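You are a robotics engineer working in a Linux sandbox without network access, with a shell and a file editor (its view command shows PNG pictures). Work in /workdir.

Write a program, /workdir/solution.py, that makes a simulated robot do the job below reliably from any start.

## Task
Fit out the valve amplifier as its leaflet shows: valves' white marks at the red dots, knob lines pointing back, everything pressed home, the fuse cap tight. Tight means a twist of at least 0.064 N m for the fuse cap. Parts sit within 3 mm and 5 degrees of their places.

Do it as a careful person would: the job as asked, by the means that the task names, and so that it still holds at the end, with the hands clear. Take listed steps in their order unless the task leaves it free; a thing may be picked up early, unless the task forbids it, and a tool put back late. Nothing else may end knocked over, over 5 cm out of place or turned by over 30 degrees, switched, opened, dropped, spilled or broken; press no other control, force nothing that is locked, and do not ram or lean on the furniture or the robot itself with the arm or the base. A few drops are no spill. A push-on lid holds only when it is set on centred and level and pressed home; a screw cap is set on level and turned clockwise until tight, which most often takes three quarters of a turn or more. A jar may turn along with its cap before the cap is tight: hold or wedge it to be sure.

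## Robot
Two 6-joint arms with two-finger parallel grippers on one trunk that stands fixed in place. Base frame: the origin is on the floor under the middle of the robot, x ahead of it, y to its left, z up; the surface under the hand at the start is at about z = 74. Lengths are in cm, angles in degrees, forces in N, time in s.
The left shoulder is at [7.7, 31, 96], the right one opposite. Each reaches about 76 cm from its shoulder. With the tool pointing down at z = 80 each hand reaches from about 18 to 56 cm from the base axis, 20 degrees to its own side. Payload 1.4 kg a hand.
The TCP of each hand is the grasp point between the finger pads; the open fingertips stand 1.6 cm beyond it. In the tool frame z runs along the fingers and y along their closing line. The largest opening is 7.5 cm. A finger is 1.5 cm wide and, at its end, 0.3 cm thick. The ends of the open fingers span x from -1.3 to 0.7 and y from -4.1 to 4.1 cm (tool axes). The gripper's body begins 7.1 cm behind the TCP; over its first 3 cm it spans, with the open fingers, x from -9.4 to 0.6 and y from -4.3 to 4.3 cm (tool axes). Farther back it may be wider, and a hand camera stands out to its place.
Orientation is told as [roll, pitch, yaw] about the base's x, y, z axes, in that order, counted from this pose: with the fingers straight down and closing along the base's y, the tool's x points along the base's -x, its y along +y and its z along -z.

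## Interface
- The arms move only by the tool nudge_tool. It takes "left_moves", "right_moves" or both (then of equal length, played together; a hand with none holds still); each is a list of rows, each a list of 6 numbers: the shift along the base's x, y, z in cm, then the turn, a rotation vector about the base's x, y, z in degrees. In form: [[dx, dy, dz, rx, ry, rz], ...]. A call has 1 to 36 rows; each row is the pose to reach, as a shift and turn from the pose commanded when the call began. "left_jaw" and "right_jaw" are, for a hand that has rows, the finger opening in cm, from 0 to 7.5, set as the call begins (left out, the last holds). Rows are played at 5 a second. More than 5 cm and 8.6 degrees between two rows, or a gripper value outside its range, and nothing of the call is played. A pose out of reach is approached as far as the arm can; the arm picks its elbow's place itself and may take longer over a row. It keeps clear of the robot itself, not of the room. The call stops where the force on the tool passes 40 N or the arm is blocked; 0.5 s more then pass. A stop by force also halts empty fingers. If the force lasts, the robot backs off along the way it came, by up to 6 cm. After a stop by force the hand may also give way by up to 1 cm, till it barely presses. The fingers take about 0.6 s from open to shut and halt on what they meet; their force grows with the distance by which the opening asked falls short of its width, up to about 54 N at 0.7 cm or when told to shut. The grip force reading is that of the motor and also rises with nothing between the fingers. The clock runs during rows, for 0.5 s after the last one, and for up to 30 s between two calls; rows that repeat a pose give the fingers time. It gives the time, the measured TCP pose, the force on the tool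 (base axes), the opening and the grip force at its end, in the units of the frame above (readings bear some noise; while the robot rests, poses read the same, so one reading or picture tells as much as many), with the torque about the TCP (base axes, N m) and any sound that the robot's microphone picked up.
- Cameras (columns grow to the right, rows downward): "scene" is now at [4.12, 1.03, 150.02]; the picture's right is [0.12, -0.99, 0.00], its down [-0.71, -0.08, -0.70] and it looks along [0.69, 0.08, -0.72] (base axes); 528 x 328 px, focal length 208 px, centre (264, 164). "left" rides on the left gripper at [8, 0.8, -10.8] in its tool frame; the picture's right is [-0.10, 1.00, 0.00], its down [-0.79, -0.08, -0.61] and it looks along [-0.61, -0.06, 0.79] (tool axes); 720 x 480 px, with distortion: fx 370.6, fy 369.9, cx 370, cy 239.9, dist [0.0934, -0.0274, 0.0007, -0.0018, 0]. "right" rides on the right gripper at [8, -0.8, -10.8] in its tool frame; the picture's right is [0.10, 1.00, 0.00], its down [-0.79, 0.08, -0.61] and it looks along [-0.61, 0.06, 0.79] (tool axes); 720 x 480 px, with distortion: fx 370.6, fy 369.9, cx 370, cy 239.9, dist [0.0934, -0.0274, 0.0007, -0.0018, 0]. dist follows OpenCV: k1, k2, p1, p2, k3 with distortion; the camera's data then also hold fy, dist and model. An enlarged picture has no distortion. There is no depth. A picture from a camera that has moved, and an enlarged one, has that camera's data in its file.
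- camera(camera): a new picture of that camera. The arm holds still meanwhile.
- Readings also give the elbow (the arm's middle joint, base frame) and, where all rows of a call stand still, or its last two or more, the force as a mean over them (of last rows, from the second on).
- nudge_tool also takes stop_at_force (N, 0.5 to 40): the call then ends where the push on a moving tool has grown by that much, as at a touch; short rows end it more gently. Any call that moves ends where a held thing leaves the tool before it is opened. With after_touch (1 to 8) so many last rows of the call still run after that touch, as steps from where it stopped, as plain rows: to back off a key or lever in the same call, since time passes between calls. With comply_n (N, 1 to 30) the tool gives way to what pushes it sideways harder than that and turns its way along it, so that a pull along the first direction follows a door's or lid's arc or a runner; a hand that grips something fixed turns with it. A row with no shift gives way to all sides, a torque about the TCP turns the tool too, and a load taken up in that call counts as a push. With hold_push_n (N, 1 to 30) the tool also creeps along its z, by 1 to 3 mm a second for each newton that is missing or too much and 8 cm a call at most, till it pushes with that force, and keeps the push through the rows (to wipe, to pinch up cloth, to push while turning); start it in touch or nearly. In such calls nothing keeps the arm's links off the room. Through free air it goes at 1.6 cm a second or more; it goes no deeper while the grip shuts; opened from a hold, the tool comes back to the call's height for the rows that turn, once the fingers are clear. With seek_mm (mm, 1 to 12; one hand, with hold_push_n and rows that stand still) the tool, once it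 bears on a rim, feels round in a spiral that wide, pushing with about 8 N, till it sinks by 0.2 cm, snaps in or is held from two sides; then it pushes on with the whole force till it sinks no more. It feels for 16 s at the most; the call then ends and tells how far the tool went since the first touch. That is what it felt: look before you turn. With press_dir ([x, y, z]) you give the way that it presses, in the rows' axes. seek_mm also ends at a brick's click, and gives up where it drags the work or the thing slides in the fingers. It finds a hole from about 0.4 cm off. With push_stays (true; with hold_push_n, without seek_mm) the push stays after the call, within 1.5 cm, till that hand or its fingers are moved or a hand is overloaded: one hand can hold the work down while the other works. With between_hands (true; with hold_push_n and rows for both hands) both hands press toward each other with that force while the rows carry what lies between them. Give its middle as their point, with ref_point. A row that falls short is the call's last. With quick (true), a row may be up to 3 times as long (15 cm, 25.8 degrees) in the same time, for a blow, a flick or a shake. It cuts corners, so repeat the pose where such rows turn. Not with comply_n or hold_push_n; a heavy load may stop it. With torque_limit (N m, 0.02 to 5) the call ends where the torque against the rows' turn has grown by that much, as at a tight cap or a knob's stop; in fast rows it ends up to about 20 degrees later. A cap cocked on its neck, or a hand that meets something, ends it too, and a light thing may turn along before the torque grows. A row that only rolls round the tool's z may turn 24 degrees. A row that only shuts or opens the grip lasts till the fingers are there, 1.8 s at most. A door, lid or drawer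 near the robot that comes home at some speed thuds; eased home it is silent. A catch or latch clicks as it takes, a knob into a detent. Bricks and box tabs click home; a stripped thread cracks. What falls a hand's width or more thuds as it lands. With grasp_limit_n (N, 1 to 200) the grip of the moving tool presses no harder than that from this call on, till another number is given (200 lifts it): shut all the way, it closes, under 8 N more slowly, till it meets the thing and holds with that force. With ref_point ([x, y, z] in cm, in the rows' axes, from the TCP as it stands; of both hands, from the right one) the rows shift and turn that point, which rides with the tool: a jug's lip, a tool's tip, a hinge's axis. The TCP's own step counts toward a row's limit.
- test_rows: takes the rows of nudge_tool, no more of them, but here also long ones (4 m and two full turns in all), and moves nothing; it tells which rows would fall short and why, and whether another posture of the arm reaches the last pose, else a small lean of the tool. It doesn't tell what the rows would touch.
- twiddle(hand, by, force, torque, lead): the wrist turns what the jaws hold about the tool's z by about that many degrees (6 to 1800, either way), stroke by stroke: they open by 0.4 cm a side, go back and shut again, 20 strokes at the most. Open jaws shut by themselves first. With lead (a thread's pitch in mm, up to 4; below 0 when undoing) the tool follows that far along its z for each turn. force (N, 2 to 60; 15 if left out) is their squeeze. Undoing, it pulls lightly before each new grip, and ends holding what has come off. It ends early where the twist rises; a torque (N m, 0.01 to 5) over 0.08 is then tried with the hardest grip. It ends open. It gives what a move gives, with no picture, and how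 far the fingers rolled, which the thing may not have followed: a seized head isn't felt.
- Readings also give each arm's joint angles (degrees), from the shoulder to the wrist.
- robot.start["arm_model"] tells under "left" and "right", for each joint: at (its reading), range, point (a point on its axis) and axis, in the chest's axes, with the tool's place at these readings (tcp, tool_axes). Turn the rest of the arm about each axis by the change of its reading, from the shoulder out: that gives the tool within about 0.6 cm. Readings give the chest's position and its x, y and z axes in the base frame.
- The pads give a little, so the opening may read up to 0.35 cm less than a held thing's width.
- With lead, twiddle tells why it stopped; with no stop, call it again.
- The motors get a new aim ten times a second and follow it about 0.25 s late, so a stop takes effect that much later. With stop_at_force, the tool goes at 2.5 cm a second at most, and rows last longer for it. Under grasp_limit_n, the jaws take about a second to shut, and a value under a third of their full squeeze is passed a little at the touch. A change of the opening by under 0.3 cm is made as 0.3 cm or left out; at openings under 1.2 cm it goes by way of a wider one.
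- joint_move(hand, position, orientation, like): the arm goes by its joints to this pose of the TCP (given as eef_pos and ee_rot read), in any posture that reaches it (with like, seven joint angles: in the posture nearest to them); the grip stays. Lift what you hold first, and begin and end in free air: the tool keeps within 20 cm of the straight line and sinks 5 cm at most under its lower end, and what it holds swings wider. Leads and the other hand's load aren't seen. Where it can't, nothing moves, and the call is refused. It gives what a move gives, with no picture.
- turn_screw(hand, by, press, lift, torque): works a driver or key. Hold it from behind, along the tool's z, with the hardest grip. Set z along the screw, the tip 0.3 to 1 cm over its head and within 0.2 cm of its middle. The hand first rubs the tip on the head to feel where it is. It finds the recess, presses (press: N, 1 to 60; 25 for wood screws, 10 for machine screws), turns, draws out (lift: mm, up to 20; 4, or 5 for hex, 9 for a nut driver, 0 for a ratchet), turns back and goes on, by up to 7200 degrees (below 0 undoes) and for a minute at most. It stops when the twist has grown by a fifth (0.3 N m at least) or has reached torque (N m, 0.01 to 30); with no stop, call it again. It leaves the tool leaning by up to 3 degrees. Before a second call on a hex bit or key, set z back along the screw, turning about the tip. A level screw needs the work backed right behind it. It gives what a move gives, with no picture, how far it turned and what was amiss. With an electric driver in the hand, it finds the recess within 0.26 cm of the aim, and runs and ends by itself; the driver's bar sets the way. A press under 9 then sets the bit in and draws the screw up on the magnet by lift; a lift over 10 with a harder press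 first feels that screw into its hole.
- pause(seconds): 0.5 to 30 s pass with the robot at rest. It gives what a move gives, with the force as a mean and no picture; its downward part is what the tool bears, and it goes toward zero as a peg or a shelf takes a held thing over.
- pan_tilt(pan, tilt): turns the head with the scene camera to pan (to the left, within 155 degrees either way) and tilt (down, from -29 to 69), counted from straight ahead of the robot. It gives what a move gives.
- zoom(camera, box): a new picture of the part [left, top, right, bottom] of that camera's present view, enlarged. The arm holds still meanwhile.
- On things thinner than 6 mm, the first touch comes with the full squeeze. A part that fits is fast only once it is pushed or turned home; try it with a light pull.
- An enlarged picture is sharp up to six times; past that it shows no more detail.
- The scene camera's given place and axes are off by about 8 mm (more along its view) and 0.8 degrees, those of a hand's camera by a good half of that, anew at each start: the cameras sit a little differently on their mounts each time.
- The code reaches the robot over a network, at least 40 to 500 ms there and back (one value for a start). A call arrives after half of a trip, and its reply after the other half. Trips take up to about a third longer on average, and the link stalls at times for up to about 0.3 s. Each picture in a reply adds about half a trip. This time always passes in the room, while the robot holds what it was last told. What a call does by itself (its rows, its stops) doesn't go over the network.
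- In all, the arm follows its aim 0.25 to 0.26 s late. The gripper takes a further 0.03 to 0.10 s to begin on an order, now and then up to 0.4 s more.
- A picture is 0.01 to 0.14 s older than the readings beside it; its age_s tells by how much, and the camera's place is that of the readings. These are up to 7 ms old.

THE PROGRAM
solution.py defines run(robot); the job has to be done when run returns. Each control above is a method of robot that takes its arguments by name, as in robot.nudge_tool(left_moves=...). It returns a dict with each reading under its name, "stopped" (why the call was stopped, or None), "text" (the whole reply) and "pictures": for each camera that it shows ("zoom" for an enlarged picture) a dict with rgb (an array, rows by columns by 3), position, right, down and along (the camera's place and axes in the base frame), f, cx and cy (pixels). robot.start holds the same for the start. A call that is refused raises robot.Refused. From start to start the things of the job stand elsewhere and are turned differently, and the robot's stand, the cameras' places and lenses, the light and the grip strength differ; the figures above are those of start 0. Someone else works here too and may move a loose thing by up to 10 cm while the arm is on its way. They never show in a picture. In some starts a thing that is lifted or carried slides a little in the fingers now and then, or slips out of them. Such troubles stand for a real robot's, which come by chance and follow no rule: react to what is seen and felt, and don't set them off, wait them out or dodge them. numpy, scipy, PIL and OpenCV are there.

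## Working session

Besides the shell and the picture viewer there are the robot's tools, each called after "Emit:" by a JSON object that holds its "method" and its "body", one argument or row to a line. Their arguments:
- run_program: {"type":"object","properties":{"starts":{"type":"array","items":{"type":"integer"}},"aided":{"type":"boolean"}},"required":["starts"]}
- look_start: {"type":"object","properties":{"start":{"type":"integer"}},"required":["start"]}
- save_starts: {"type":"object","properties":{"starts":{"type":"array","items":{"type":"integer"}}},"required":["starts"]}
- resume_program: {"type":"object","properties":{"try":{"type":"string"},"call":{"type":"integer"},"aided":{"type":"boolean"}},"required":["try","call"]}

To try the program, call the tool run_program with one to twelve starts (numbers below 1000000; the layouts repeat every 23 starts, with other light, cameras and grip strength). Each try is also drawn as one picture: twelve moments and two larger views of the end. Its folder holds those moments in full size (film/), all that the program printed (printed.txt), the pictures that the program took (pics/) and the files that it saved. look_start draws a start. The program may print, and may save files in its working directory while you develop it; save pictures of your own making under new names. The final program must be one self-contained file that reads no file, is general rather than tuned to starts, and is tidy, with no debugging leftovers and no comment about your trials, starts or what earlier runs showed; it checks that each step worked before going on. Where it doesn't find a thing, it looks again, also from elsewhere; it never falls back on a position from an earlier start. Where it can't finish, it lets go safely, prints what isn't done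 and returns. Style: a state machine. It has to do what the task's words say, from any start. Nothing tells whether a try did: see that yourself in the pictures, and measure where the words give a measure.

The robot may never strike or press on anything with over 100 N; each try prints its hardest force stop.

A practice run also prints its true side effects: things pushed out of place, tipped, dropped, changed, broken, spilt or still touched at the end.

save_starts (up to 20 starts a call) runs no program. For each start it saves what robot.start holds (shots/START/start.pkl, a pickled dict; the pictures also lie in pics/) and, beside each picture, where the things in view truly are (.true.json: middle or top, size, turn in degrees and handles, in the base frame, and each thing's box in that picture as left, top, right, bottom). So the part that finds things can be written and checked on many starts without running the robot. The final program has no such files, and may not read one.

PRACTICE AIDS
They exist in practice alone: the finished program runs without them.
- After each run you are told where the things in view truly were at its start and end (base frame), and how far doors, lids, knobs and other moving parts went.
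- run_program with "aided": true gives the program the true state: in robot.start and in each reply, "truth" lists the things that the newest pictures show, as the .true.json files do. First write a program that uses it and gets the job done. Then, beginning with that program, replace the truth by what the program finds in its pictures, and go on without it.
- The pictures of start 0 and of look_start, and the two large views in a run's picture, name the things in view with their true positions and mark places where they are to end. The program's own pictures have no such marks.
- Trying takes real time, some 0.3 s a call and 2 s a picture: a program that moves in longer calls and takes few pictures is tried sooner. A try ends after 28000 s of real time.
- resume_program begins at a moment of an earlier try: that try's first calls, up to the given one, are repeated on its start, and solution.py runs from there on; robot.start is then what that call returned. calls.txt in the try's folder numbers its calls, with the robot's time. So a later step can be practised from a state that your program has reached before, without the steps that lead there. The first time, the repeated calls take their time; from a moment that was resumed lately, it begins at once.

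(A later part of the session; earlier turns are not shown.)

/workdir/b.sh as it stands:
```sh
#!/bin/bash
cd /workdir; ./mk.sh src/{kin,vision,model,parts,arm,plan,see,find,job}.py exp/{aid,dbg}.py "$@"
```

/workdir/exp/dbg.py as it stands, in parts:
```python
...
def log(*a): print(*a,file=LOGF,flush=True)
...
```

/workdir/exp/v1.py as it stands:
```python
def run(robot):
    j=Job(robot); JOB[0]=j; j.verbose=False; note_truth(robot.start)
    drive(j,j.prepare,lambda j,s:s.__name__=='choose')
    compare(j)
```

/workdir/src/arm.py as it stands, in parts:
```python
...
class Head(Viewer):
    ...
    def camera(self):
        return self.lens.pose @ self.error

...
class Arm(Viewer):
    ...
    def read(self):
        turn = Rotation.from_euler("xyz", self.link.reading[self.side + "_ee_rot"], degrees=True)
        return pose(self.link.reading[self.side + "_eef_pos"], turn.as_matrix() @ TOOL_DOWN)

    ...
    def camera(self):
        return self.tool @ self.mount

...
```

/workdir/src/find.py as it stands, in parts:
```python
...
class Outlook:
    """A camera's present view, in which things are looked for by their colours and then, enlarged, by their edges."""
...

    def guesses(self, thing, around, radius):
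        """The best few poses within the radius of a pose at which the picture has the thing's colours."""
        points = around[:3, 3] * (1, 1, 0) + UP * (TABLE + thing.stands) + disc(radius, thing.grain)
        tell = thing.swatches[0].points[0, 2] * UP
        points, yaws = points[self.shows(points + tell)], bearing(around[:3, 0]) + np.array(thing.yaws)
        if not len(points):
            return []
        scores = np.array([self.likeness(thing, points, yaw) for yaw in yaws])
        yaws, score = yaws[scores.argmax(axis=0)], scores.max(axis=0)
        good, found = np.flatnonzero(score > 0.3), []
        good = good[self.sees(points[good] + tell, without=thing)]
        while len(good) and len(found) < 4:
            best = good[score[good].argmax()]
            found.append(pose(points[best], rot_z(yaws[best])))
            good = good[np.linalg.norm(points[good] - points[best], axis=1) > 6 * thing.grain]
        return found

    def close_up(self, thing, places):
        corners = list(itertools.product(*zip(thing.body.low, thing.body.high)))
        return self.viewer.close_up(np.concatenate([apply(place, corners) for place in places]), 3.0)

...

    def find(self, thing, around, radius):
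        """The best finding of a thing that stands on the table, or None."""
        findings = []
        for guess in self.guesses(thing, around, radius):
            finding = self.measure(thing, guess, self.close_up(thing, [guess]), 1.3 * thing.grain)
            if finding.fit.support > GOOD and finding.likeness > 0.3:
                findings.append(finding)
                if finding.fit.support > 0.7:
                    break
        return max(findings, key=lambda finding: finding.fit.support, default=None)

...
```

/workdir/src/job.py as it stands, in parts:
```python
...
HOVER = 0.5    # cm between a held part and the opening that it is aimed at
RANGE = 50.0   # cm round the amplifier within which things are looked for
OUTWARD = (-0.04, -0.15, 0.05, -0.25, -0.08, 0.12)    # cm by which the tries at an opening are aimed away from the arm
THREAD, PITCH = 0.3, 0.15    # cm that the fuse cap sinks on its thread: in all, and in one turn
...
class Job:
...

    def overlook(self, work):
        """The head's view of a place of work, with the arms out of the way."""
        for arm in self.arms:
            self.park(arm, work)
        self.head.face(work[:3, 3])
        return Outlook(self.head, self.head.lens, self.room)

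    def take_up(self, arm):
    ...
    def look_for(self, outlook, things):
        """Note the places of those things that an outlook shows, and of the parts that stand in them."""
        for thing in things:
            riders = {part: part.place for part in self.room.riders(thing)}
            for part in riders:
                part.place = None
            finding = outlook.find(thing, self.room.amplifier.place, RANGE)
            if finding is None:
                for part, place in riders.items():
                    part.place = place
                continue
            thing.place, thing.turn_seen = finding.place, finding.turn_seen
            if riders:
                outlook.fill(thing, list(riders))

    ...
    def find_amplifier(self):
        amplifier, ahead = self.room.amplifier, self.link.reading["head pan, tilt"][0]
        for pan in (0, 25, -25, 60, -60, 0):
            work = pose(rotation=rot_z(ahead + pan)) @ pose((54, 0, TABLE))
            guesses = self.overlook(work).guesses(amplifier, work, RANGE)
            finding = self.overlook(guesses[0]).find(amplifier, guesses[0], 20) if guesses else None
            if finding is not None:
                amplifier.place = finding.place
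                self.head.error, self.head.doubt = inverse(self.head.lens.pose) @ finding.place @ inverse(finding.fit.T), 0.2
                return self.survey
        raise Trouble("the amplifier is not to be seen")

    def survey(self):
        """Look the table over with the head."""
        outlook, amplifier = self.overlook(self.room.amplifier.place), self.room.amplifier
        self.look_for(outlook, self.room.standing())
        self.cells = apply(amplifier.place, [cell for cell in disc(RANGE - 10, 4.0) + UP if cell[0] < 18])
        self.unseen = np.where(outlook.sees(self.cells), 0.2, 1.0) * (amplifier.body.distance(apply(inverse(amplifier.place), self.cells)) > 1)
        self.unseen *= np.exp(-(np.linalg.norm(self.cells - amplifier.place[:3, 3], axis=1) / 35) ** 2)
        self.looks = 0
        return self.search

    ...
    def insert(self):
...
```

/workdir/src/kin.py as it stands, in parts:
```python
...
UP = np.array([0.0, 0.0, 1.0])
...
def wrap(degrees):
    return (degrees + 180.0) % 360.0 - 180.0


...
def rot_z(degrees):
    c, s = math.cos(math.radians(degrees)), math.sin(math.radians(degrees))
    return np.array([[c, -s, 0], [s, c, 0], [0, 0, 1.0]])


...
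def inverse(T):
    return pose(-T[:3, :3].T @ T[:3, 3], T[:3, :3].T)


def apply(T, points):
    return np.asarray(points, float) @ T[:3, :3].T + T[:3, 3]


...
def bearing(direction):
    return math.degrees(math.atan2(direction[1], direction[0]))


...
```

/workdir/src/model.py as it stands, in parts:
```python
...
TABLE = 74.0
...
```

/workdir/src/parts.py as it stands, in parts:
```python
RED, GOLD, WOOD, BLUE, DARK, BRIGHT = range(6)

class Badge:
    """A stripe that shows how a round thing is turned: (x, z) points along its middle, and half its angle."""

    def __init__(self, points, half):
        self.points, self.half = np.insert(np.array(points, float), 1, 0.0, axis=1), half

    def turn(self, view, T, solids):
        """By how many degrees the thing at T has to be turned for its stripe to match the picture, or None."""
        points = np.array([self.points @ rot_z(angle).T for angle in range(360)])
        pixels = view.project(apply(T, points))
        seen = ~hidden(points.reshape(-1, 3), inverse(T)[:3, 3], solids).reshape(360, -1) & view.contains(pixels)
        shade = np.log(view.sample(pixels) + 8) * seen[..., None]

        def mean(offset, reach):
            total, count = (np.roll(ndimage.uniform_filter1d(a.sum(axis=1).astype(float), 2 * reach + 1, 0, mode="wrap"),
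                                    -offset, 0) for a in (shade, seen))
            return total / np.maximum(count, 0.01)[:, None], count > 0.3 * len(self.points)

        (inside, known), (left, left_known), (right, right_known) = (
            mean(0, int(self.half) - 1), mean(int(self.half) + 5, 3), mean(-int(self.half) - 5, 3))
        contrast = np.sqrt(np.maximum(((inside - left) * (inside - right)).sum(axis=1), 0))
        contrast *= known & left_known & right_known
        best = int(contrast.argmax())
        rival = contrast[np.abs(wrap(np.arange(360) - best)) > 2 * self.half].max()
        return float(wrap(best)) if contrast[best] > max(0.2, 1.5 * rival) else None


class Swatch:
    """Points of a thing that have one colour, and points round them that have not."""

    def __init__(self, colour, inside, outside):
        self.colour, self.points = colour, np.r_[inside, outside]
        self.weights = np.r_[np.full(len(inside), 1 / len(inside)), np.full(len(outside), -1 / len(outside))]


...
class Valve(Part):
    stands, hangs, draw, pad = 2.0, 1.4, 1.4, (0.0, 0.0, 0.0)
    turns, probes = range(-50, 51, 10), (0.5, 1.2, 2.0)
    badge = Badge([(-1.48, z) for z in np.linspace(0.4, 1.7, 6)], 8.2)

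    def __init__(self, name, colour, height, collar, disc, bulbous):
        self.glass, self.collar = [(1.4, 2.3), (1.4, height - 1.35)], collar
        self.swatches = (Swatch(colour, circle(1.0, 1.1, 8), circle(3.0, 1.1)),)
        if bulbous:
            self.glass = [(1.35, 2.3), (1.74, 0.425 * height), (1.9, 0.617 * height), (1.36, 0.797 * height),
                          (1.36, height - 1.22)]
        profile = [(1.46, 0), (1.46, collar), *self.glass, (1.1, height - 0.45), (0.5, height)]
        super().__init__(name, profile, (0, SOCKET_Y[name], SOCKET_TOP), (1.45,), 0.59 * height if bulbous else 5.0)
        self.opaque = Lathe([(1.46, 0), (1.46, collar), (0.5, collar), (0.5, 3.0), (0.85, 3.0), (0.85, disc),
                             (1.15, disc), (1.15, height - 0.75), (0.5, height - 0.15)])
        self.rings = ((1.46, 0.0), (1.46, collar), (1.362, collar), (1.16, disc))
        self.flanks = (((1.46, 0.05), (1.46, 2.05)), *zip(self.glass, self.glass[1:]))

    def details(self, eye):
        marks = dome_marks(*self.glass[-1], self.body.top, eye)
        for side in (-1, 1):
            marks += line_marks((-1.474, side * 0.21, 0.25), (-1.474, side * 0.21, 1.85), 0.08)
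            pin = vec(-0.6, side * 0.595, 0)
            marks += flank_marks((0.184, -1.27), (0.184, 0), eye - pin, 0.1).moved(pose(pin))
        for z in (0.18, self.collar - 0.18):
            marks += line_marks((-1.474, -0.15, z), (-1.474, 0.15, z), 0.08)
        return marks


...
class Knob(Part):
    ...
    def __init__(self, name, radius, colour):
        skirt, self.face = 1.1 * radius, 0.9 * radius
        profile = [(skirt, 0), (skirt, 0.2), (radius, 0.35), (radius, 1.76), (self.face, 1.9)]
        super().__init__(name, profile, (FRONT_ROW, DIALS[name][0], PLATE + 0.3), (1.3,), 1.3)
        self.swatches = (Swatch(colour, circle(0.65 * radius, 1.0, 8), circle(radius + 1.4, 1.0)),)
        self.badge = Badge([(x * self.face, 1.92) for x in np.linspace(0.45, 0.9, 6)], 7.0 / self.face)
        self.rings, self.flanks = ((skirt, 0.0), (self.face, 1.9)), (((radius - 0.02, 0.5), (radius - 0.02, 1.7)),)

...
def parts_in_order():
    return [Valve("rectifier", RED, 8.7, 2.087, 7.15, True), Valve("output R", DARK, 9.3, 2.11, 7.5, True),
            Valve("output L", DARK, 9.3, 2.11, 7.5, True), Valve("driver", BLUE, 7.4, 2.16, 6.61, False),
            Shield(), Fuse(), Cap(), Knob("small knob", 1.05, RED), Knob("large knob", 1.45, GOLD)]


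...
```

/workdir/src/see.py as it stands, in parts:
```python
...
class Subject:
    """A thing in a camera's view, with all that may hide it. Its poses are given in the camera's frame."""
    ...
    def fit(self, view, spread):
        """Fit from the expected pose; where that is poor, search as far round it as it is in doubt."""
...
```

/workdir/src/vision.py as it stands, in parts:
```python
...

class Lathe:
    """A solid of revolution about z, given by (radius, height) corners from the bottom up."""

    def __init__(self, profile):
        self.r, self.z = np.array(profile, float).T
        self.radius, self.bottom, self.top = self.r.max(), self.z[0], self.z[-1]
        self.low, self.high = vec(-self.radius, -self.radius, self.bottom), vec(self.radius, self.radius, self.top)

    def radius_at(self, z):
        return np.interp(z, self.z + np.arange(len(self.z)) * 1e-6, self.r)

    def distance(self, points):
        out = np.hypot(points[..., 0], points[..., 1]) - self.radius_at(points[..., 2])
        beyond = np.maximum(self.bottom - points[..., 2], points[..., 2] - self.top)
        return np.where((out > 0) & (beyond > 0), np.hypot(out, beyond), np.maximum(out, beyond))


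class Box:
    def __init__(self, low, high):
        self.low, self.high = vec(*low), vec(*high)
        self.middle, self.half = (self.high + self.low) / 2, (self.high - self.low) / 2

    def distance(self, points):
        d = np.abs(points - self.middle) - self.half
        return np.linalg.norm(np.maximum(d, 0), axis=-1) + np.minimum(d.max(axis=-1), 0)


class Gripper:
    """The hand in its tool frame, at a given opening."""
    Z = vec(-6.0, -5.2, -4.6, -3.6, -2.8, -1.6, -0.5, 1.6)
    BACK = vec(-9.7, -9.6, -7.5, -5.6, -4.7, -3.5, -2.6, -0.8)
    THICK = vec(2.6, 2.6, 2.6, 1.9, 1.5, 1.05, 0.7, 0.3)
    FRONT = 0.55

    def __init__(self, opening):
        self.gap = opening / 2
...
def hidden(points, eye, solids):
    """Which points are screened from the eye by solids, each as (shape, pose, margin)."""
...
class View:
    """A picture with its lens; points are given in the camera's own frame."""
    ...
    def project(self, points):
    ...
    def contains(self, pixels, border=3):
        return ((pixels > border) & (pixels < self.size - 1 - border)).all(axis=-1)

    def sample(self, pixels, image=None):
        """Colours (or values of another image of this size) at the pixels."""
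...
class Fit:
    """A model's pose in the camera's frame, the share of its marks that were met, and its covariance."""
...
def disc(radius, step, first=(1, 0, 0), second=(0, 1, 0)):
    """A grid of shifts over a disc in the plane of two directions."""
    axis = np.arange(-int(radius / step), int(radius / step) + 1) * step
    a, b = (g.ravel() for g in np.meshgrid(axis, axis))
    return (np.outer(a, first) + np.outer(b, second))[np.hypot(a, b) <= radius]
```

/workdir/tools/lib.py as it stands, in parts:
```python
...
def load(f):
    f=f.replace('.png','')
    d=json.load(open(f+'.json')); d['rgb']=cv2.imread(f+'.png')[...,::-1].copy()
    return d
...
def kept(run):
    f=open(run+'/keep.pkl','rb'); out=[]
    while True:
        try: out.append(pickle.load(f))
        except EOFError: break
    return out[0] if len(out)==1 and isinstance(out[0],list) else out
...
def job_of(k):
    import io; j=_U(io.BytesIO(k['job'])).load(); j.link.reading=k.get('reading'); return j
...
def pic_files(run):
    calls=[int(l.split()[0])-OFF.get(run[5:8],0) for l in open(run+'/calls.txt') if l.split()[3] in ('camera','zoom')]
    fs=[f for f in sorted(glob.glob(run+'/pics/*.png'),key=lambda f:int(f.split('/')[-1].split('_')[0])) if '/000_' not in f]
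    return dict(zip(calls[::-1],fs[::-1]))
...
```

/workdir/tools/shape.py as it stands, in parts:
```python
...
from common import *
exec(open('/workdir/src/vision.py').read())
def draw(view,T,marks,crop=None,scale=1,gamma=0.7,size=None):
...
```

View /workdir/view/a.png

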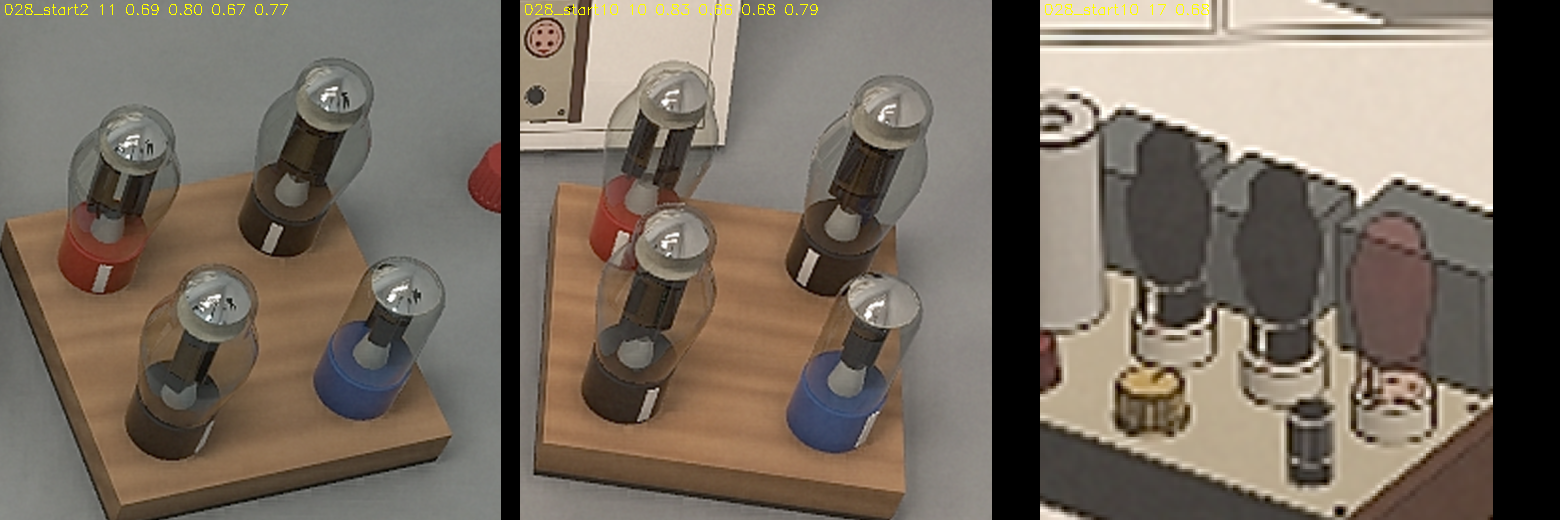

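```bash
cd /workdir && python3 - <<'E'
p='/workdir/src/parts.py'; s=open(p).read()
a=s.index('class Badge:'); b=s.index('class Swatch:')
s=s[:a]+'''class Badge:
    """A light or dark stripe that shows how a round thing is turned: (x, z) points along it, and half its angle."""

    def __init__(self, points, half, light):
        self.points, self.half, self.light = np.insert(np.array(points, float), 1, 0.0, axis=1), int(half), light

    def turn(self, view, T, solids):
        """By how many degrees the thing at T has to be turned for its stripe to match the picture, or None."""
        points = np.array([self.points @ rot_z(angle).T for angle in range(360)])
        pixels = view.project(apply(T, points))
        seen = ~hidden(points.reshape(-1, 3), inverse(T)[:3, 3], solids).reshape(360, -1) & view.contains(pixels)
        colours = np.log(view.sample(pixels) + 8)
        shade = seen * (colours.min(axis=-1) if self.light else -colours.max(axis=-1))

        def mean(offset, reach):
            total, count = (np.roll(ndimage.uniform_filter1d(a.sum(axis=1, dtype=float), 2 * reach + 1, mode="wrap"), -offset)
                            for a in (shade, seen))
            return np.where(count > 0.3 * len(self.points), total / np.maximum(count, 0.01), np.nan)

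        contrast = np.nan_to_num(mean(0, self.half - 1) - np.maximum(mean(self.half + 5, 3), mean(-self.half - 5, 3)))
        best = int(contrast.argmax())
        rival = contrast[np.abs(wrap(np.arange(360) - best)) > 2 * self.half].max()
        return float(wrap(best)) if contrast[best] > max(0.2, 1.5 * rival) else None


'''+s[b:]
s=s.replace("for z in np.linspace(0.4, 1.7, 6)], 8.2)","for z in np.linspace(0.4, 1.7, 6)], 8.2, True)").replace("7.0 / self.face)","7.0 / self.face, colour == RED)")
open(p,'w').write(s)

p='/workdir/src/find.py'; s=open(p).read()
s=s.replace('''    def guesses(self, thing, around, radius):
        """The best few poses within the radius of a pose at which the picture has the thing's colours."""
        points = around[:3, 3] * (1, 1, 0) + UP * (TABLE + thing.stands) + disc(radius, thing.grain)
''','''    def guesses(self, thing, around, zone):
        """The best few poses in a zone round a pose at which the picture has the thing's colours."""
        points = apply(around, zone.grid(thing.grain, 0.0))
''')
s=s.replace("def find(self, thing, around, radius)","def find(self, thing, around, zone)").replace("self.guesses(thing, around, radius)","self.guesses(thing, around, zone)")
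s=s.replace("if finding.fit.support > 0.7:","if finding.fit.support > 0.75:").replace("len(found) < 4","len(found) < 5")
open(p,'w').write(s)
p='/workdir/src/vision.py'; s=open(p).read()
s=s.replace('''        return np.linalg.norm(np.maximum(d, 0), axis=-1) + np.minimum(d.max(axis=-1), 0)
''','''        return np.linalg.norm(np.maximum(d, 0), axis=-1) + np.minimum(d.max(axis=-1), 0)

    def grid(self, step, height):
        x, y = np.meshgrid(*(np.arange(self.low[k], self.high[k], step) for k in (0, 1)))
        return np.c_[x.ravel(), y.ravel(), np.full(x.size, height)]
''')
s=s.replace('''class Lathe:
''','''class Solid:
    """A shape between the corners low and high, which tells how far points lie outside it."""
    low = high = None

    def corners(self):
        return np.array(list(itertools.product(*zip(self.low, self.high))))


class Lathe(Solid):
''').replace("class Box:","class Box(Solid):").replace("class Gripper:","class Gripper(Solid):")
open(p,'w').write(s)
p='/workdir/src/find.py'; s=open(p).read()
s=s.replace('''        corners = list(itertools.product(*zip(thing.body.low, thing.body.high)))
        return self.viewer.close_up(np.concatenate([apply(place, corners) for place in places]), 3.0)''','''        return self.viewer.close_up(np.concatenate([apply(place, thing.body.corners()) for place in places]), 3.0)''')
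open(p,'w').write(s)

p='/workdir/src/job.py'; s=open(p).read()
s=s.replace('''RANGE = 50.0   # cm round the amplifier within which things are looked for
''','''ZONE = Box((-32, -50, 0), (20, 40, 0))    # where things are looked for, round the amplifier
''')
s=s.replace('''        return Outlook(self.head, self.head.lens, self.room)
''','''        return Outlook(self.head, self.head.close_up(apply(work, zone.corners()), 0.0), self.room)
''').replace("def overlook(self, work):","def overlook(self, work, zone):").replace("The head's view of a place of work,","The head's view of a zone round a place of work,")
s=s.replace("outlook.find(thing, self.room.amplifier.place, RANGE)","outlook.find(thing, self.room.amplifier.place, ZONE)")
s=s.replace('''        for pan in (0, 25''','''        wide, near = Box((-35, -55, 0), (35, 55, 0)), Box((-20, -25, 0), (20, 25, 0))
        for pan in (0, 25''')
s=s.replace("self.overlook(work).guesses(amplifier, work, RANGE)","self.overlook(work, wide).guesses(amplifier, work, wide)").replace("self.overlook(guesses[0]).find(amplifier, guesses[0], 20)","self.overlook(guesses[0], near).find(amplifier, guesses[0], near)")
s=s.replace("self.overlook(self.room.amplifier.place), self.room","self.overlook(self.room.amplifier.place, ZONE), self.room")
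s=s.replace("[cell for cell in disc(RANGE - 10, 4.0) + UP if cell[0] < 18]","ZONE.grid(4.0, 1.0)")
open(p,'w').write(s)
E
cat > /tmp/t.py <<'E'
exec(open('/workdir/tools/lib.py').read())
for run in glob.glob('runs/028*'):
    K=kept(run); F=pic_files(run); last={k['name']:k for k in K if k['kind']=='measure' and k['support']>.6}
    for k in last.values():
        j=job_of(k); new={p.name:p for p in parts_in_order()}; th=[t for t in j.room.parts if t.name==k['name']]
        if not th or not th[0].badge or k['viewer']!='scene': continue
        th=th[0]; th.badge=new[th.name].badge; v=View(load(F[k['n']])); sub=Subject(th,inverse(j.head.camera)@k['guess'],j.head,j.room)
        t=sub.turn(v,Fit(k['T'],1,1,None)); print(run,th.name,t and round(t+bearing((j.head.camera@k['T'])[:3,0])),round(bearing(k['place'][:3,0])))
E
python3 /tmp/t.py; ./b.sh exp/v1.py
```

```text
runs/028_start10 rectifier None -5
runs/028_start10 output R 64 64
runs/028_start10 output L -7 -7
runs/028_start10 driver 80 78
runs/028_start10 small knob 29 29
runs/028_start2 rectifier -7 -6
runs/028_start2 output R 45 43
runs/028_start2 output L -27 -27
runs/028_start2 driver None 22
runs/028_start2 small knob -73 -73
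runs/028_start2 large knob None 60
```

```bash
cd /workdir && raw=1 python3 tools/meas.py 028:2 21 20 028:10 34
```

```text
(no output)
```

View /workdir/view/a.png

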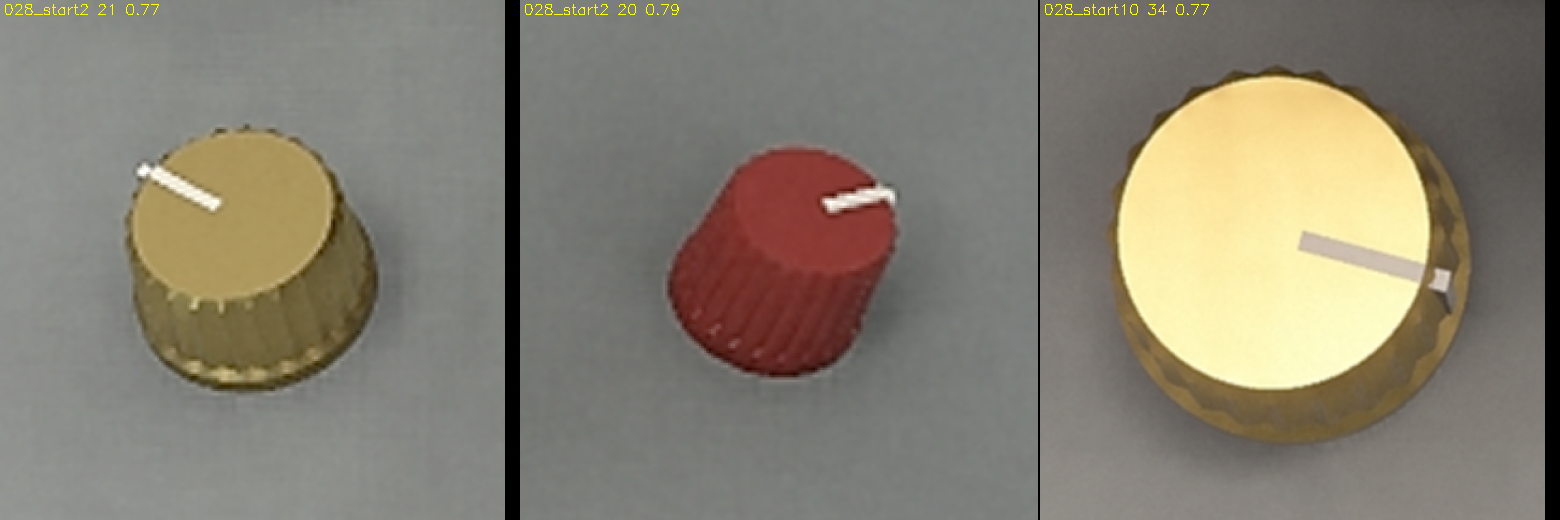

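```bash
cd /workdir && python3 - <<'E'
p='/workdir/src/parts.py'; s=open(p).read()
s=s.replace("A light or dark stripe","A white stripe").replace("def __init__(self, points, half, light):","def __init__(self, points, half):")
s=s.replace("self.points, self.half, self.light = np.insert(np.array(points, float), 1, 0.0, axis=1), int(half), light","self.points, self.half = np.insert(np.array(points, float), 1, 0.0, axis=1), int(half)")
s=s.replace("(colours.min(axis=-1) if self.light else -colours.max(axis=-1))","(2 * colours.min(axis=-1) - colours.max(axis=-1))")
s=s.replace("8.2, True)","8.2)").replace("7.0 / self.face, colour == RED)","7.0 / self.face)").replace("max(0.2, 1.5 * rival)","max(0.25, 1.5 * rival)")
open(p,'w').write(s)
E
python3 /tmp/t.py; ./b.sh exp/v1.py
```

```text
runs/028_start10 rectifier -65 -5
runs/028_start10 output R 63 64
runs/028_start10 output L -7 -7
runs/028_start10 driver 79 78
runs/028_start10 small knob 29 29
runs/028_start2 rectifier -6 -6
runs/028_start2 output R 45 43
runs/028_start2 output L -27 -27
runs/028_start2 driver None 22
runs/028_start2 small knob -73 -73
runs/028_start2 large knob 60 60
```

Emit:
{"method": "run_program", "body": {
  "starts": [11,13,14,18,21,22,3,6],
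  "aided": true
}}

```text
start 11: the program ran to its end; ended at 32 s after 39 calls; force stops 0; side effects: none; picture: runs/029_start11/film.png
truly, at the start (base frame, cm): glass fuse middle [52.3, -23.9, 76.0], turned -112.0 degrees; black output valve middle [19.8, -43.6, 79.9], turned -111.0 degrees; red rectifier valve middle [24.4, -49.2, 79.6], turned -161.0 degrees; valve shield middle [61.6, -30.3, 78.8], turned -126.0 degrees; fuse cap middle [51.9, -15.2, 75.1], turned -129.0 degrees; large knob middle [41.4, -13.2, 74.9], turned -59.0 degrees; small knob middle [28.4, -55.1, 74.9], turned 172.0 degrees; valve amplifier middle [39.6, -36.8, 79.7], turned -135.0 degrees; valve block middle [19.3, -48.7, 75.0], turned -141.0 degrees; fuse block middle [52.3, -23.9, 74.8], turned -112.0 degrees; amplifier leaflet middle [48.7, -63.6, 87.3], turned -136.0 degrees
truly, at the end (base frame, cm): small driver valve middle [14.3, -48.2, 79.0], turned -96.0 degrees; black output valve middle [19.8, -43.6, 79.9], turned -111.0 degrees; black output valve middle [18.8, -53.7, 79.9], turned 179.0 degrees; red rectifier valve middle [24.4, -49.2, 79.6], turned -161.0 degrees; valve shield middle [61.6, -30.3, 78.8], turned -126.0 degrees; fuse cap middle [51.9, -15.2, 75.1], turned -129.0 degrees; large knob middle [41.4, -13.2, 74.9], turned -59.0 degrees; small knob middle [28.4, -55.1, 74.9], turned 172.0 degrees; valve block middle [19.3, -48.7, 75.0], turned -141.0 degrees; valve amplifier middle [39.6, -36.8, 79.7], turned -135.0 degrees; amplifier leaflet middle [48.7, -63.6, 87.3], turned -136.0 degrees

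start 13: the program ran to its end; ended at 18 s after 22 calls; force stops 0; side effects: none; picture: runs/029_start13/film.png
truly, at the start (base frame, cm): small driver valve middle [57.8, 21.6, 79.0], turned 0.0 degrees; black output valve middle [52.7, 26.7, 79.9], turned -15.0 degrees; black output valve middle [62.9, 26.7, 79.9], turned -85.0 degrees; red rectifier valve middle [57.8, 31.8, 79.6], turned -65.0 degrees; small knob middle [44.8, 13.2, 74.9], turned -79.0 degrees; valve amplifier middle [36.8, 39.6, 79.7], turned -45.0 degrees; fuse block middle [26.5, 54.3, 74.8], turned -33.0 degrees; amplifier leaflet middle [53.5, 58.9, 87.3], turned -46.0 degrees; valve block middle [57.8, 26.7, 75.0], turned -45.0 degrees; black key middle [10.0, 58.1, 75.3], turned -44.0 degrees; white f key middle [8.3, 63.4, 74.8], turned -46.0 degrees
truly, at the end (base frame, cm): glass fuse middle [26.5, 54.3, 76.0], turned -33.0 degrees; small driver valve middle [57.8, 21.6, 79.0], turned 0.0 degrees; black output valve middle [52.7, 26.7, 79.9], turned -15.0 degrees; black output valve middle [62.9, 26.7, 79.9], turned -85.0 degrees; red rectifier valve middle [57.8, 31.8, 79.6], turned -65.0 degrees; valve shield middle [23.5, 62.3, 78.8], turned -52.0 degrees; fuse cap middle [18.9, 53.4, 75.1], turned -76.0 degrees; large knob middle [19.5, 47.1, 74.9], turned -26.0 degrees; small knob middle [44.8, 13.2, 74.9], turned -79.0 degrees; black key middle [10.0, 58.1, 75.3], turned -44.0 degrees; white f key middle [8.3, 63.4, 74.8], turned -46.0 degrees; white high c key middle [4.5, 67.2, 74.8], turned -46.0 degrees; white d key middle [0.6, 71.1, 74.8], turned -47.0 degrees; fuse block middle [26.5, 54.3, 74.8], turned -33.0 degrees; white a key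 middle [-3.2, 74.9, 74.8], turned -47.0 degrees; valve amplifier middle [36.8, 39.6, 79.7], turned -45.0 degrees

start 14: the program ran to its end; ended at 29 s after 32 calls; force stops 0; side effects: none; picture: runs/029_start14/film.png
truly, at the start (base frame, cm): small driver valve middle [16.1, -50.8, 79.0], turned -93.0 degrees; black output valve middle [21.5, -46.0, 79.9], turned -108.0 degrees; black output valve middle [20.9, -56.2, 79.9], turned -178.0 degrees; red rectifier valve middle [26.3, -51.4, 79.6], turned -158.0 degrees; valve shield middle [58.1, -28.9, 78.8], turned -156.0 degrees; fuse cap middle [44.8, -11.0, 75.1], turned -166.0 degrees; large knob middle [35.3, -19.0, 74.9], turned -67.0 degrees; valve block middle [21.2, -51.1, 75.0], turned -138.0 degrees; valve amplifier middle [39.6, -36.8, 79.7], turned -135.0 degrees
truly, at the end (base frame, cm): small driver valve middle [16.1, -50.8, 79.0], turned -93.0 degrees; black output valve middle [21.5, -46.0, 79.9], turned -108.0 degrees; black output valve middle [20.9, -56.2, 79.9], turned -178.0 degrees; red rectifier valve middle [26.3, -51.4, 79.6], turned -158.0 degrees; valve shield middle [58.1, -28.9, 78.8], turned -156.0 degrees; fuse cap middle [44.8, -11.0, 75.1], turned -166.0 degrees; large knob middle [35.3, -19.0, 74.9], turned -67.0 degrees; small knob middle [10.0, -63.8, 74.9], turned -167.0 degrees; valve block middle [21.2, -51.1, 75.0], turned -138.0 degrees; valve amplifier middle [39.6, -36.8, 79.7], turned -135.0 degrees; fuse block middle [52.8, -25.1, 74.8], turned -126.0 degrees

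start 18: the program ran to its end; ended at 23 s after 24 calls; force stops 0; side effects: none; picture: runs/029_start18/film.png
truly, at the start (base frame, cm): small driver valve middle [57.6, 20.0, 79.0], turned -29.0 degrees; black output valve middle [55.7, 26.9, 79.9], turned -44.0 degrees; black output valve middle [64.5, 22.0, 79.9], turned -114.0 degrees; red rectifier valve middle [62.6, 28.9, 79.6], turned -94.0 degrees; valve shield middle [38.0, 63.4, 78.8], turned -20.0 degrees; fuse cap middle [27.3, 52.6, 75.1], turned -44.0 degrees; large knob middle [19.8, 38.2, 74.9], turned 6.0 degrees; small knob middle [46.0, 13.2, 74.9], turned -64.0 degrees; valve amplifier middle [36.8, 39.6, 79.7], turned -45.0 degrees; fuse block middle [19.3, 57.1, 74.8], turned -77.0 degrees; valve block middle [60.1, 24.5, 75.0], turned -74.0 degrees; white f key middle [8.3, 63.4, 74.8], turned -46.0 degrees; amplifier leaflet middle [64.9, 51.8, 87.3], turned -53.0 degrees
truly, at the end (base frame, cm): glass fuse middle [19.3, 57.1, 76.0], turned -77.0 degrees; small driver valve middle [57.6, 20.0, 79.0], turned -29.0 degrees; black output valve middle [55.7, 26.9, 79.9], turned -44.0 degrees; black output valve middle [64.5, 22.0, 79.9], turned -114.0 degrees; red rectifier valve middle [62.6, 28.9, 79.6], turned -94.0 degrees; valve shield middle [38.0, 63.4, 78.8], turned -20.0 degrees; fuse cap middle [27.3, 52.6, 75.1], turned -44.0 degrees; large knob middle [19.8, 38.2, 74.9], turned 6.0 degrees; small knob middle [46.0, 13.2, 74.9], turned -64.0 degrees; fuse block middle [19.3, 57.1, 74.8], turned -77.0 degrees; white f key middle [8.3, 63.4, 74.8], turned -46.0 degrees; white high c key middle [4.5, 67.2, 74.8], turned -46.0 degrees; white d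 key middle [0.7, 71.1, 74.8], turned -47.0 degrees; valve amplifier middle [36.8, 39.6, 79.7], turned -45.0 degrees; white a key middle [-3.2, 74.9, 74.8], turned -47.0 degrees

start 21: the program ran to its end; ended at 45 s after 34 calls; force stops 0; side effects: none; picture: runs/029_start21/film.png
truly, at the start (base frame, cm): glass fuse middle [62.2, -27.8, 76.0], turned -106.0 degrees; small driver valve middle [27.2, -62.9, 79.0], turned -74.0 degrees; black output valve middle [30.7, -56.6, 79.9], turned -89.0 degrees; black output valve middle [33.5, -66.4, 79.9], turned -159.0 degrees; red rectifier valve middle [37.0, -60.1, 79.6], turned -139.0 degrees; valve shield middle [61.2, -37.1, 78.8], turned -131.0 degrees; fuse cap middle [37.2, -15.3, 75.1], turned -165.0 degrees; large knob middle [43.6, -14.6, 74.9], turned -117.0 degrees; valve amplifier middle [39.6, -36.8, 79.7], turned -135.0 degrees; black key middle [58.1, -10.0, 75.3], turned -134.0 degrees; valve block middle [32.1, -61.5, 75.0], turned -119.0 degrees; white f key middle [63.4, -8.2, 74.8], turned -136.0 degrees
truly, at the end (base frame, cm): small driver valve middle [27.2, -62.9, 79.0], turned -74.0 degrees; black output valve middle [30.7, -56.6, 79.9], turned -89.0 degrees; black output valve middle [33.5, -66.4, 79.9], turned -159.0 degrees; red rectifier valve middle [37.0, -60.1, 79.6], turned -139.0 degrees; valve shield middle [61.2, -37.1, 78.8], turned -131.0 degrees; fuse cap middle [37.2, -15.3, 75.1], turned -165.0 degrees; large knob middle [43.6, -14.6, 74.9], turned -117.0 degrees; small knob middle [12.2, -47.3, 74.9], turned -131.0 degrees; valve block middle [32.1, -61.5, 75.0], turned -119.0 degrees; valve amplifier middle [39.6, -36.8, 79.7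], turned -135.0 degrees; white d key middle [71.1, -0.6, 74.8], turned -137.0 degrees; black key middle [58.1, -10.0, 75.3], turned -134.0 degrees; white high c key middle [67.2, -4.4, 74.8], turned -136.0 degrees

start 22: the program ran to its end; ended at 16 s after 22 calls; force stops 0; side effects: none; picture: runs/029_start22/film.png
truly, at the start (base frame, cm): glass fuse middle [43.0, 23.1, 76.0], turned -112.0 degrees; small driver valve middle [43.6, -23.1, 79.0], turned -50.0 degrees; black output valve middle [44.3, -15.9, 79.9], turned -65.0 degrees; black output valve middle [50.8, -23.8, 79.9], turned -135.0 degrees; red rectifier valve middle [51.4, -16.6, 79.6], turned -115.0 degrees; fuse cap middle [53.0, 17.9, 75.1], turned -94.0 degrees; large knob middle [36.0, 14.1, 74.9], turned -70.0 degrees; small knob middle [61.6, -29.0, 74.9], turned -155.0 degrees; fuse block middle [43.0, 23.1, 74.8], turned -112.0 degrees; valve amplifier middle [54.0, 2.0, 79.7], turned -90.0 degrees; black key middle [48.2, 34.0, 75.3], turned -89.0 degrees; valve block middle [47.5, -19.9, 75.0], turned -95.0 degrees
truly, at the end (base frame, cm): glass fuse middle [43.0, 23.1, 76.0], turned -112.0 degrees; small driver valve middle [43.6, -23.1, 79.0], turned -50.0 degrees; black output valve middle [44.3, -15.9, 79.9], turned -65.0 degrees; black output valve middle [50.8, -23.8, 79.9], turned -135.0 degrees; red rectifier valve middle [51.4, -16.6, 79.6], turned -115.0 degrees; valve shield middle [66.4, 23.4, 78.8], turned -63.0 degrees; fuse cap middle [53.0, 17.9, 75.1], turned -94.0 degrees; large knob middle [36.0, 14.1, 74.9], turned -70.0 degrees; small knob middle [61.6, -29.0, 74.9], turned -155.0 degrees; black key middle [48.2, 34.0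, 75.3], turned -89.0 degrees; white f key middle [50.7, 39.0, 74.8], turned -91.0 degrees; white high c key middle [50.7, 44.4, 74.8], turned -91.0 degrees; white d key middle [50.7, 49.8, 74.8], turned -92.0 degrees; fuse block middle [43.0, 23.1, 74.8], turned -112.0 degrees; white a key middle [50.7, 55.2, 74.8], turned -92.0 degrees; black key middle [60.0, 34.0, 75.3], turned -88.0 degrees

start 3: the program ran to its end; ended at 18 s after 21 calls; force stops 0; side effects: none; picture: runs/029_start3/film.png
truly, at the start (base frame, cm): small driver valve middle [45.4, -24.7, 79.0], turned -53.0 degrees; black output valve middle [46.4, -17.5, 79.9], turned -68.0 degrees; black output valve middle [52.6, -25.6, 79.9], turned -138.0 degrees; red rectifier valve middle [53.5, -18.5, 79.6], turned -118.0 degrees; valve shield middle [61.5, 25.5, 78.8], turned -95.0 degrees; fuse cap middle [55.1, 27.5, 75.1], turned -61.0 degrees; large knob middle [43.8, 20.9, 74.9], turned -38.0 degrees; small knob middle [49.6, -35.7, 74.9], turned -164.0 degrees; black key middle [48.2, 34.0, 75.3], turned -89.0 degrees; white high c key middle [50.7, 44.4, 74.8], turned -91.0 degrees; white f key middle [50.7, 39.0, 74.8], turned -91.0 degrees; white d key middle [50.7, 49.8, 74.8], turned -92.0 degrees; white a key middle [50.7, 55.2, 74.8], turned -92.0 degrees; valve block middle [49.5, -21.6, 75.0], turned -98.0 degrees; black key middle [60.0, 34.0, 75.3], turned -88.0 degrees; fuse block middle [54.0, 21.7, 74.8], turned -86.0 degrees
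truly, at the end (base frame, cm): glass fuse middle [54.0, 21.7, 76.0], turned -86.0 degrees; small driver valve middle [45.4, -24.7, 79.0], turned -53.0 degrees; black output valve middle [46.4, -17.5, 79.9], turned -68.0 degrees; black output valve middle [52.6, -25.6, 79.9], turned -138.0 degrees; red rectifier valve middle [53.5, -18.5, 79.6], turned -118.0 degrees; valve shield middle [61.5, 25.5, 78.8], turned -95.0 degrees; fuse cap middle [55.1, 27.5, 75.1], turned -61.0 degrees; large knob middle [43.8, 20.9, 74.9], turned -38.0 degrees; small knob middle [49.6, -35.7, 74.9], turned -164.0 degrees; black key middle [48.2, 34.0, 75.3], turned -89.0 degrees; white high c key middle [50.7, 44.4, 74.8], turned -91.0 degrees; white f key middle [50.7, 39.0, 74.8], turned -91.0 degrees; white d key middle [50.7, 49.8, 74.8], turned -92.0 degrees; white a key middle [50.7, 55.2, 74.8], turned -92.0 degrees; valve block middle [49.5, -21.6, 75.0], turned -98.0 degrees; black key middle [60.0, 34.0, 75.3], turned -88.0 degrees

start 6: the program ran to its end; ended at 21 s after 21 calls; force stops 0; side effects: none; picture: runs/029_start6/film.png
truly, at the start (base frame, cm): small driver valve middle [48.1, -26.2, 79.0], turned -46.0 degrees; black output valve middle [48.2, -19.0, 79.9], turned -61.0 degrees; black output valve middle [55.3, -26.3, 79.9], turned -131.0 degrees; red rectifier valve middle [55.4, -19.1, 79.6], turned -111.0 degrees; valve shield middle [63.0, 22.0, 78.8], turned -56.0 degrees; fuse cap middle [43.0, 20.0, 75.1], turned -118.0 degrees; large knob middle [36.0, 17.2, 74.9], turned -48.0 degrees; small knob middle [36.0, -23.1, 74.9], turned -107.0 degrees; black key middle [48.2, 34.0, 75.3], turned -89.0 degrees;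 white f key middle [50.7, 39.0, 74.8], turned -91.0 degrees; white high c key middle [50.7, 44.4, 74.8], turned -91.0 degrees; white d key middle [50.7, 49.8, 74.8], turned -92.0 degrees; white a key middle [50.7, 55.2, 74.8], turned -92.0 degrees; black key middle [60.0, 34.0, 75.3], turned -88.0 degrees; fuse block middle [52.0, 20.1, 74.8], turned -88.0 degrees; valve block middle [51.7, -22.6, 75.0], turned -91.0 degrees
truly, at the end (base frame, cm): small driver valve middle [48.1, -26.2, 79.0], turned -46.0 degrees; black output valve middle [48.2, -19.0, 79.9], turned -61.0 degrees; black output valve middle [55.3, -26.3, 79.9], turned -131.0 degrees; red rectifier valve middle [55.4, -19.1, 79.6], turned -111.0 degrees; valve shield middle [63.0, 22.0, 78.8], turned -56.0 degrees; fuse cap middle [43.0, 20.0, 75.1], turned -118.0 degrees; large knob middle [36.0, 17.2, 74.9], turned -48.0 degrees; small knob middle [36.0, -23.1, 74.9], turned -107.0 degrees; black key middle [48.2, 34.0, 75.3], turned -89.0 degrees; white f key middle [50.7, 39.0, 74.8], turned -91.0 degrees; white high c key middle [50.7, 44.4, 74.8], turned -91.0 degrees; white d key middle [50.7, 49.8, 74.8], turned -92.0 degrees; white a key middle [50.7, 55.2, 74.8], turned -92.0 degrees; black key middle [60.0, 34.0, 75.3], turned -88.0 degrees; fuse block middle [52.0, 20.1, 74.8], turned -88.0 degrees; valve block middle [51.7, -22.6, 75.0], turned -91.0 degrees
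```

```bash
cd /workdir; for s in 11 13 14 18 21 22 3 6; do echo "== $s $(grep -c 'search None' runs/029_start$s/log.txt) $(grep -h 'Trouble\|Error' runs/029_start$s/log.txt | tail -1)"; grep CMP runs/029_start$s/log.txt | sed 's/CMP //; s/  */ /g' | tr '\n' ';'; echo; done; cat runs/029_start*/log.txt | grep measure | grep -vE "rectifier|output|driver" | awk '{n=$3; if($4!~/guess/)n=n$4; match($0,/s=[0-9.]*/); s=substr($0,RSTART+2,4); match($0,/like=[-0-9.]*/); l=substr($0,RSTART+5,RLENGTH-5); a[n]=a[n]" "s"/"l} END{for(k in a)print k,a[k]}'
```

```text
== 11 2 
amp [-0.47 0.74 0.4 ];valve block [0.14 0.13] 0;fuse block [-0.76 -1.93] -0;rectifier [0.1 0.14] -80;output R [0.13 0.1 ] -131;output L [0.14 0.06] -1;driver [0.07 0.12] -45?;shield [0.1 0.07] ;fuse [-0.76 -1.93] ;fuse cap [0.01 0.04] ;small knob [0.06 0.03] -0;large knob [0.07 0.1 ] 0;
== 13 1 
amp [ 0.26 -0.55 -0.19];valve block [-0.11 0.02] -0;fuse block [-0.05 0.05] 0;rectifier [-0.1 0.01] -2;output R [-0.1 0.03] -1;output L [-0.12 0.01] -1;driver [-0.12 0.03] -2;shield [-0.13 0.08] ;fuse [-0.05 0.05] ;fuse cap [-0.09 -0. ] ;small knob [-0.04 0.02] -1;large knob [-0.07 -0.01] 1;
== 14 2 
amp [ 1.14 -0.78 -0.69];valve block [0.07 0.08] -0;fuse block [0.02 0.09] 0;rectifier [0.05 0.09] -83;output R [0.05 0.06] -2;output L [0.08 0.1 ] -2;driver [0.08 0.07] -1;shield [0.09 0.02] ;fuse [0.02 0.09] ;fuse cap [-0. 0.06] ;small knob [0.01 0.02] 1;large knob [0.02 0.03] -0;
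== 18 1 
amp [ 1.06 0.5 -0.25];valve block [-0.13 0.01] -0;fuse block [-0.1 -0. ] 1;rectifier [-0.14 0.05] 18?;output R [-0.17 0.1 ] -1;output L [-0.09 0.02] -4;driver [-0.12 0.07] -0;shield [-0.11 -0.01] ;fuse no truth [19.2 57.1];fuse cap [-0.05 0.01] ;small knob [-0.09 0.09] 0;large knob [-0.05 -0.02] -0;
== 21 6 
amp [ 0.67 -1.35 0.06];valve block [ 0.04 -0.01] 0;fuse block [-0.01 0.02] 0;rectifier [ 0.03 -0.01] -1;output R [ 0.03 -0.02] 1;output L [ 0.05 -0.01] -1;driver [ 0.05 -0.02] -47?;shield [ 0.04 -0.04] ;fuse [-0.01 0.02] ;fuse cap [0.05 0.03] ;small knob [-0.07 0.08] -0;large knob [-0.03 -0. ] -0;
== 22 1 
amp [ 0.74 -0.55 -0.06];valve block [-0. 0.15] -0;fuse block [-0.1 0.03] -0;rectifier [-0. 0.13] 0;output R [-0.07 0.05] -1;output L [-0.03 0.15] -0;driver [-0. 0.08] -1;shield [0.03 0.14] ;fuse [-0.1 0.03] ;fuse cap [-0.08 0.03] ;small knob [0.02 0.11] 1;large knob [-0.03 0.08] -0;
== 3 1 

== 6 1 

fuseblock  [ 52/0.78 [ 50/0.49 [ 53/0.36 [ 56/0.28 [ 51/0.32 [26./0.81 [ 52/0.74 [19./0.87 [ 61/1.00 [43./0.99 [53./1.00 [50./0.94
largeknob  [ 41/1.00 [20./0.71 [ 35/1.00 [20./0.97 [21./0.97 [ 42/1.00 [36./0.94 [43./0.98 [34./0.97
fusecap  [ 51/1.00 [19./1.00 [ 45/1.00 [27./0.98 [ 37/0.95 [53./0.97 [55./1.00 [42./0.97
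amplifier  [ 39/0.88 [37./0.96 [ 39/0.89 [37./0.84 [ 39/0.75 [54./0.91 [54./0.93 [53./0.95
shield  [ 33/-0.16 [ 34/-0.24 [ 61/1.00 [37./-0.20 [52./1.00 [23./0.99 [ 58/1.00 [36./-0.23 [61./-0.16 [59./-0.15 [38./0.99 [ 38/-0.16 [ 27/-0.26 [ 60/0.98 [ 71/-0.14 [46./-0.24 [ 72/-0.17 [66./0.96 [ 67/-0.19 [45./-0.26 [ 67/-0.14 [61./0.94 [70./-0.19 [69./-0.18 [45./-0.16 [61./1.00
smallknob  [ 30/0.27 [ 28/0.91 [44./0.94 [  9/1.00 [ 10/1.00 [45./0.96 [ 11/0.88 [ 62/1.00 [ 48/1.00 [ 34/0.96
valveblock  [ 22/0.16 [ 27/-0.02 [ 55/0.18 [ 49/0.11 [ 21/0.54 [57./0.76 [ 25/0.29 [ 20/0.59 [ 56/0.21 [ 25/0.28 [ 50/0.08 [60./0.93 [ 31/0.81 [ 48/0.77 [ 49/0.78 [ 51/0.77
fuse  [ 51/0.00 [ 51/0.00 [27./0.00 [27./0.00 [ 53/0.00 [ 53/0.00 [19./0.00 [19./0.00 [ 61/0.00 [ 61/0.00 [43./0.00 [43./0.00 [54./0.00 [54./0.00 [51./0.00 [51./0.00
```

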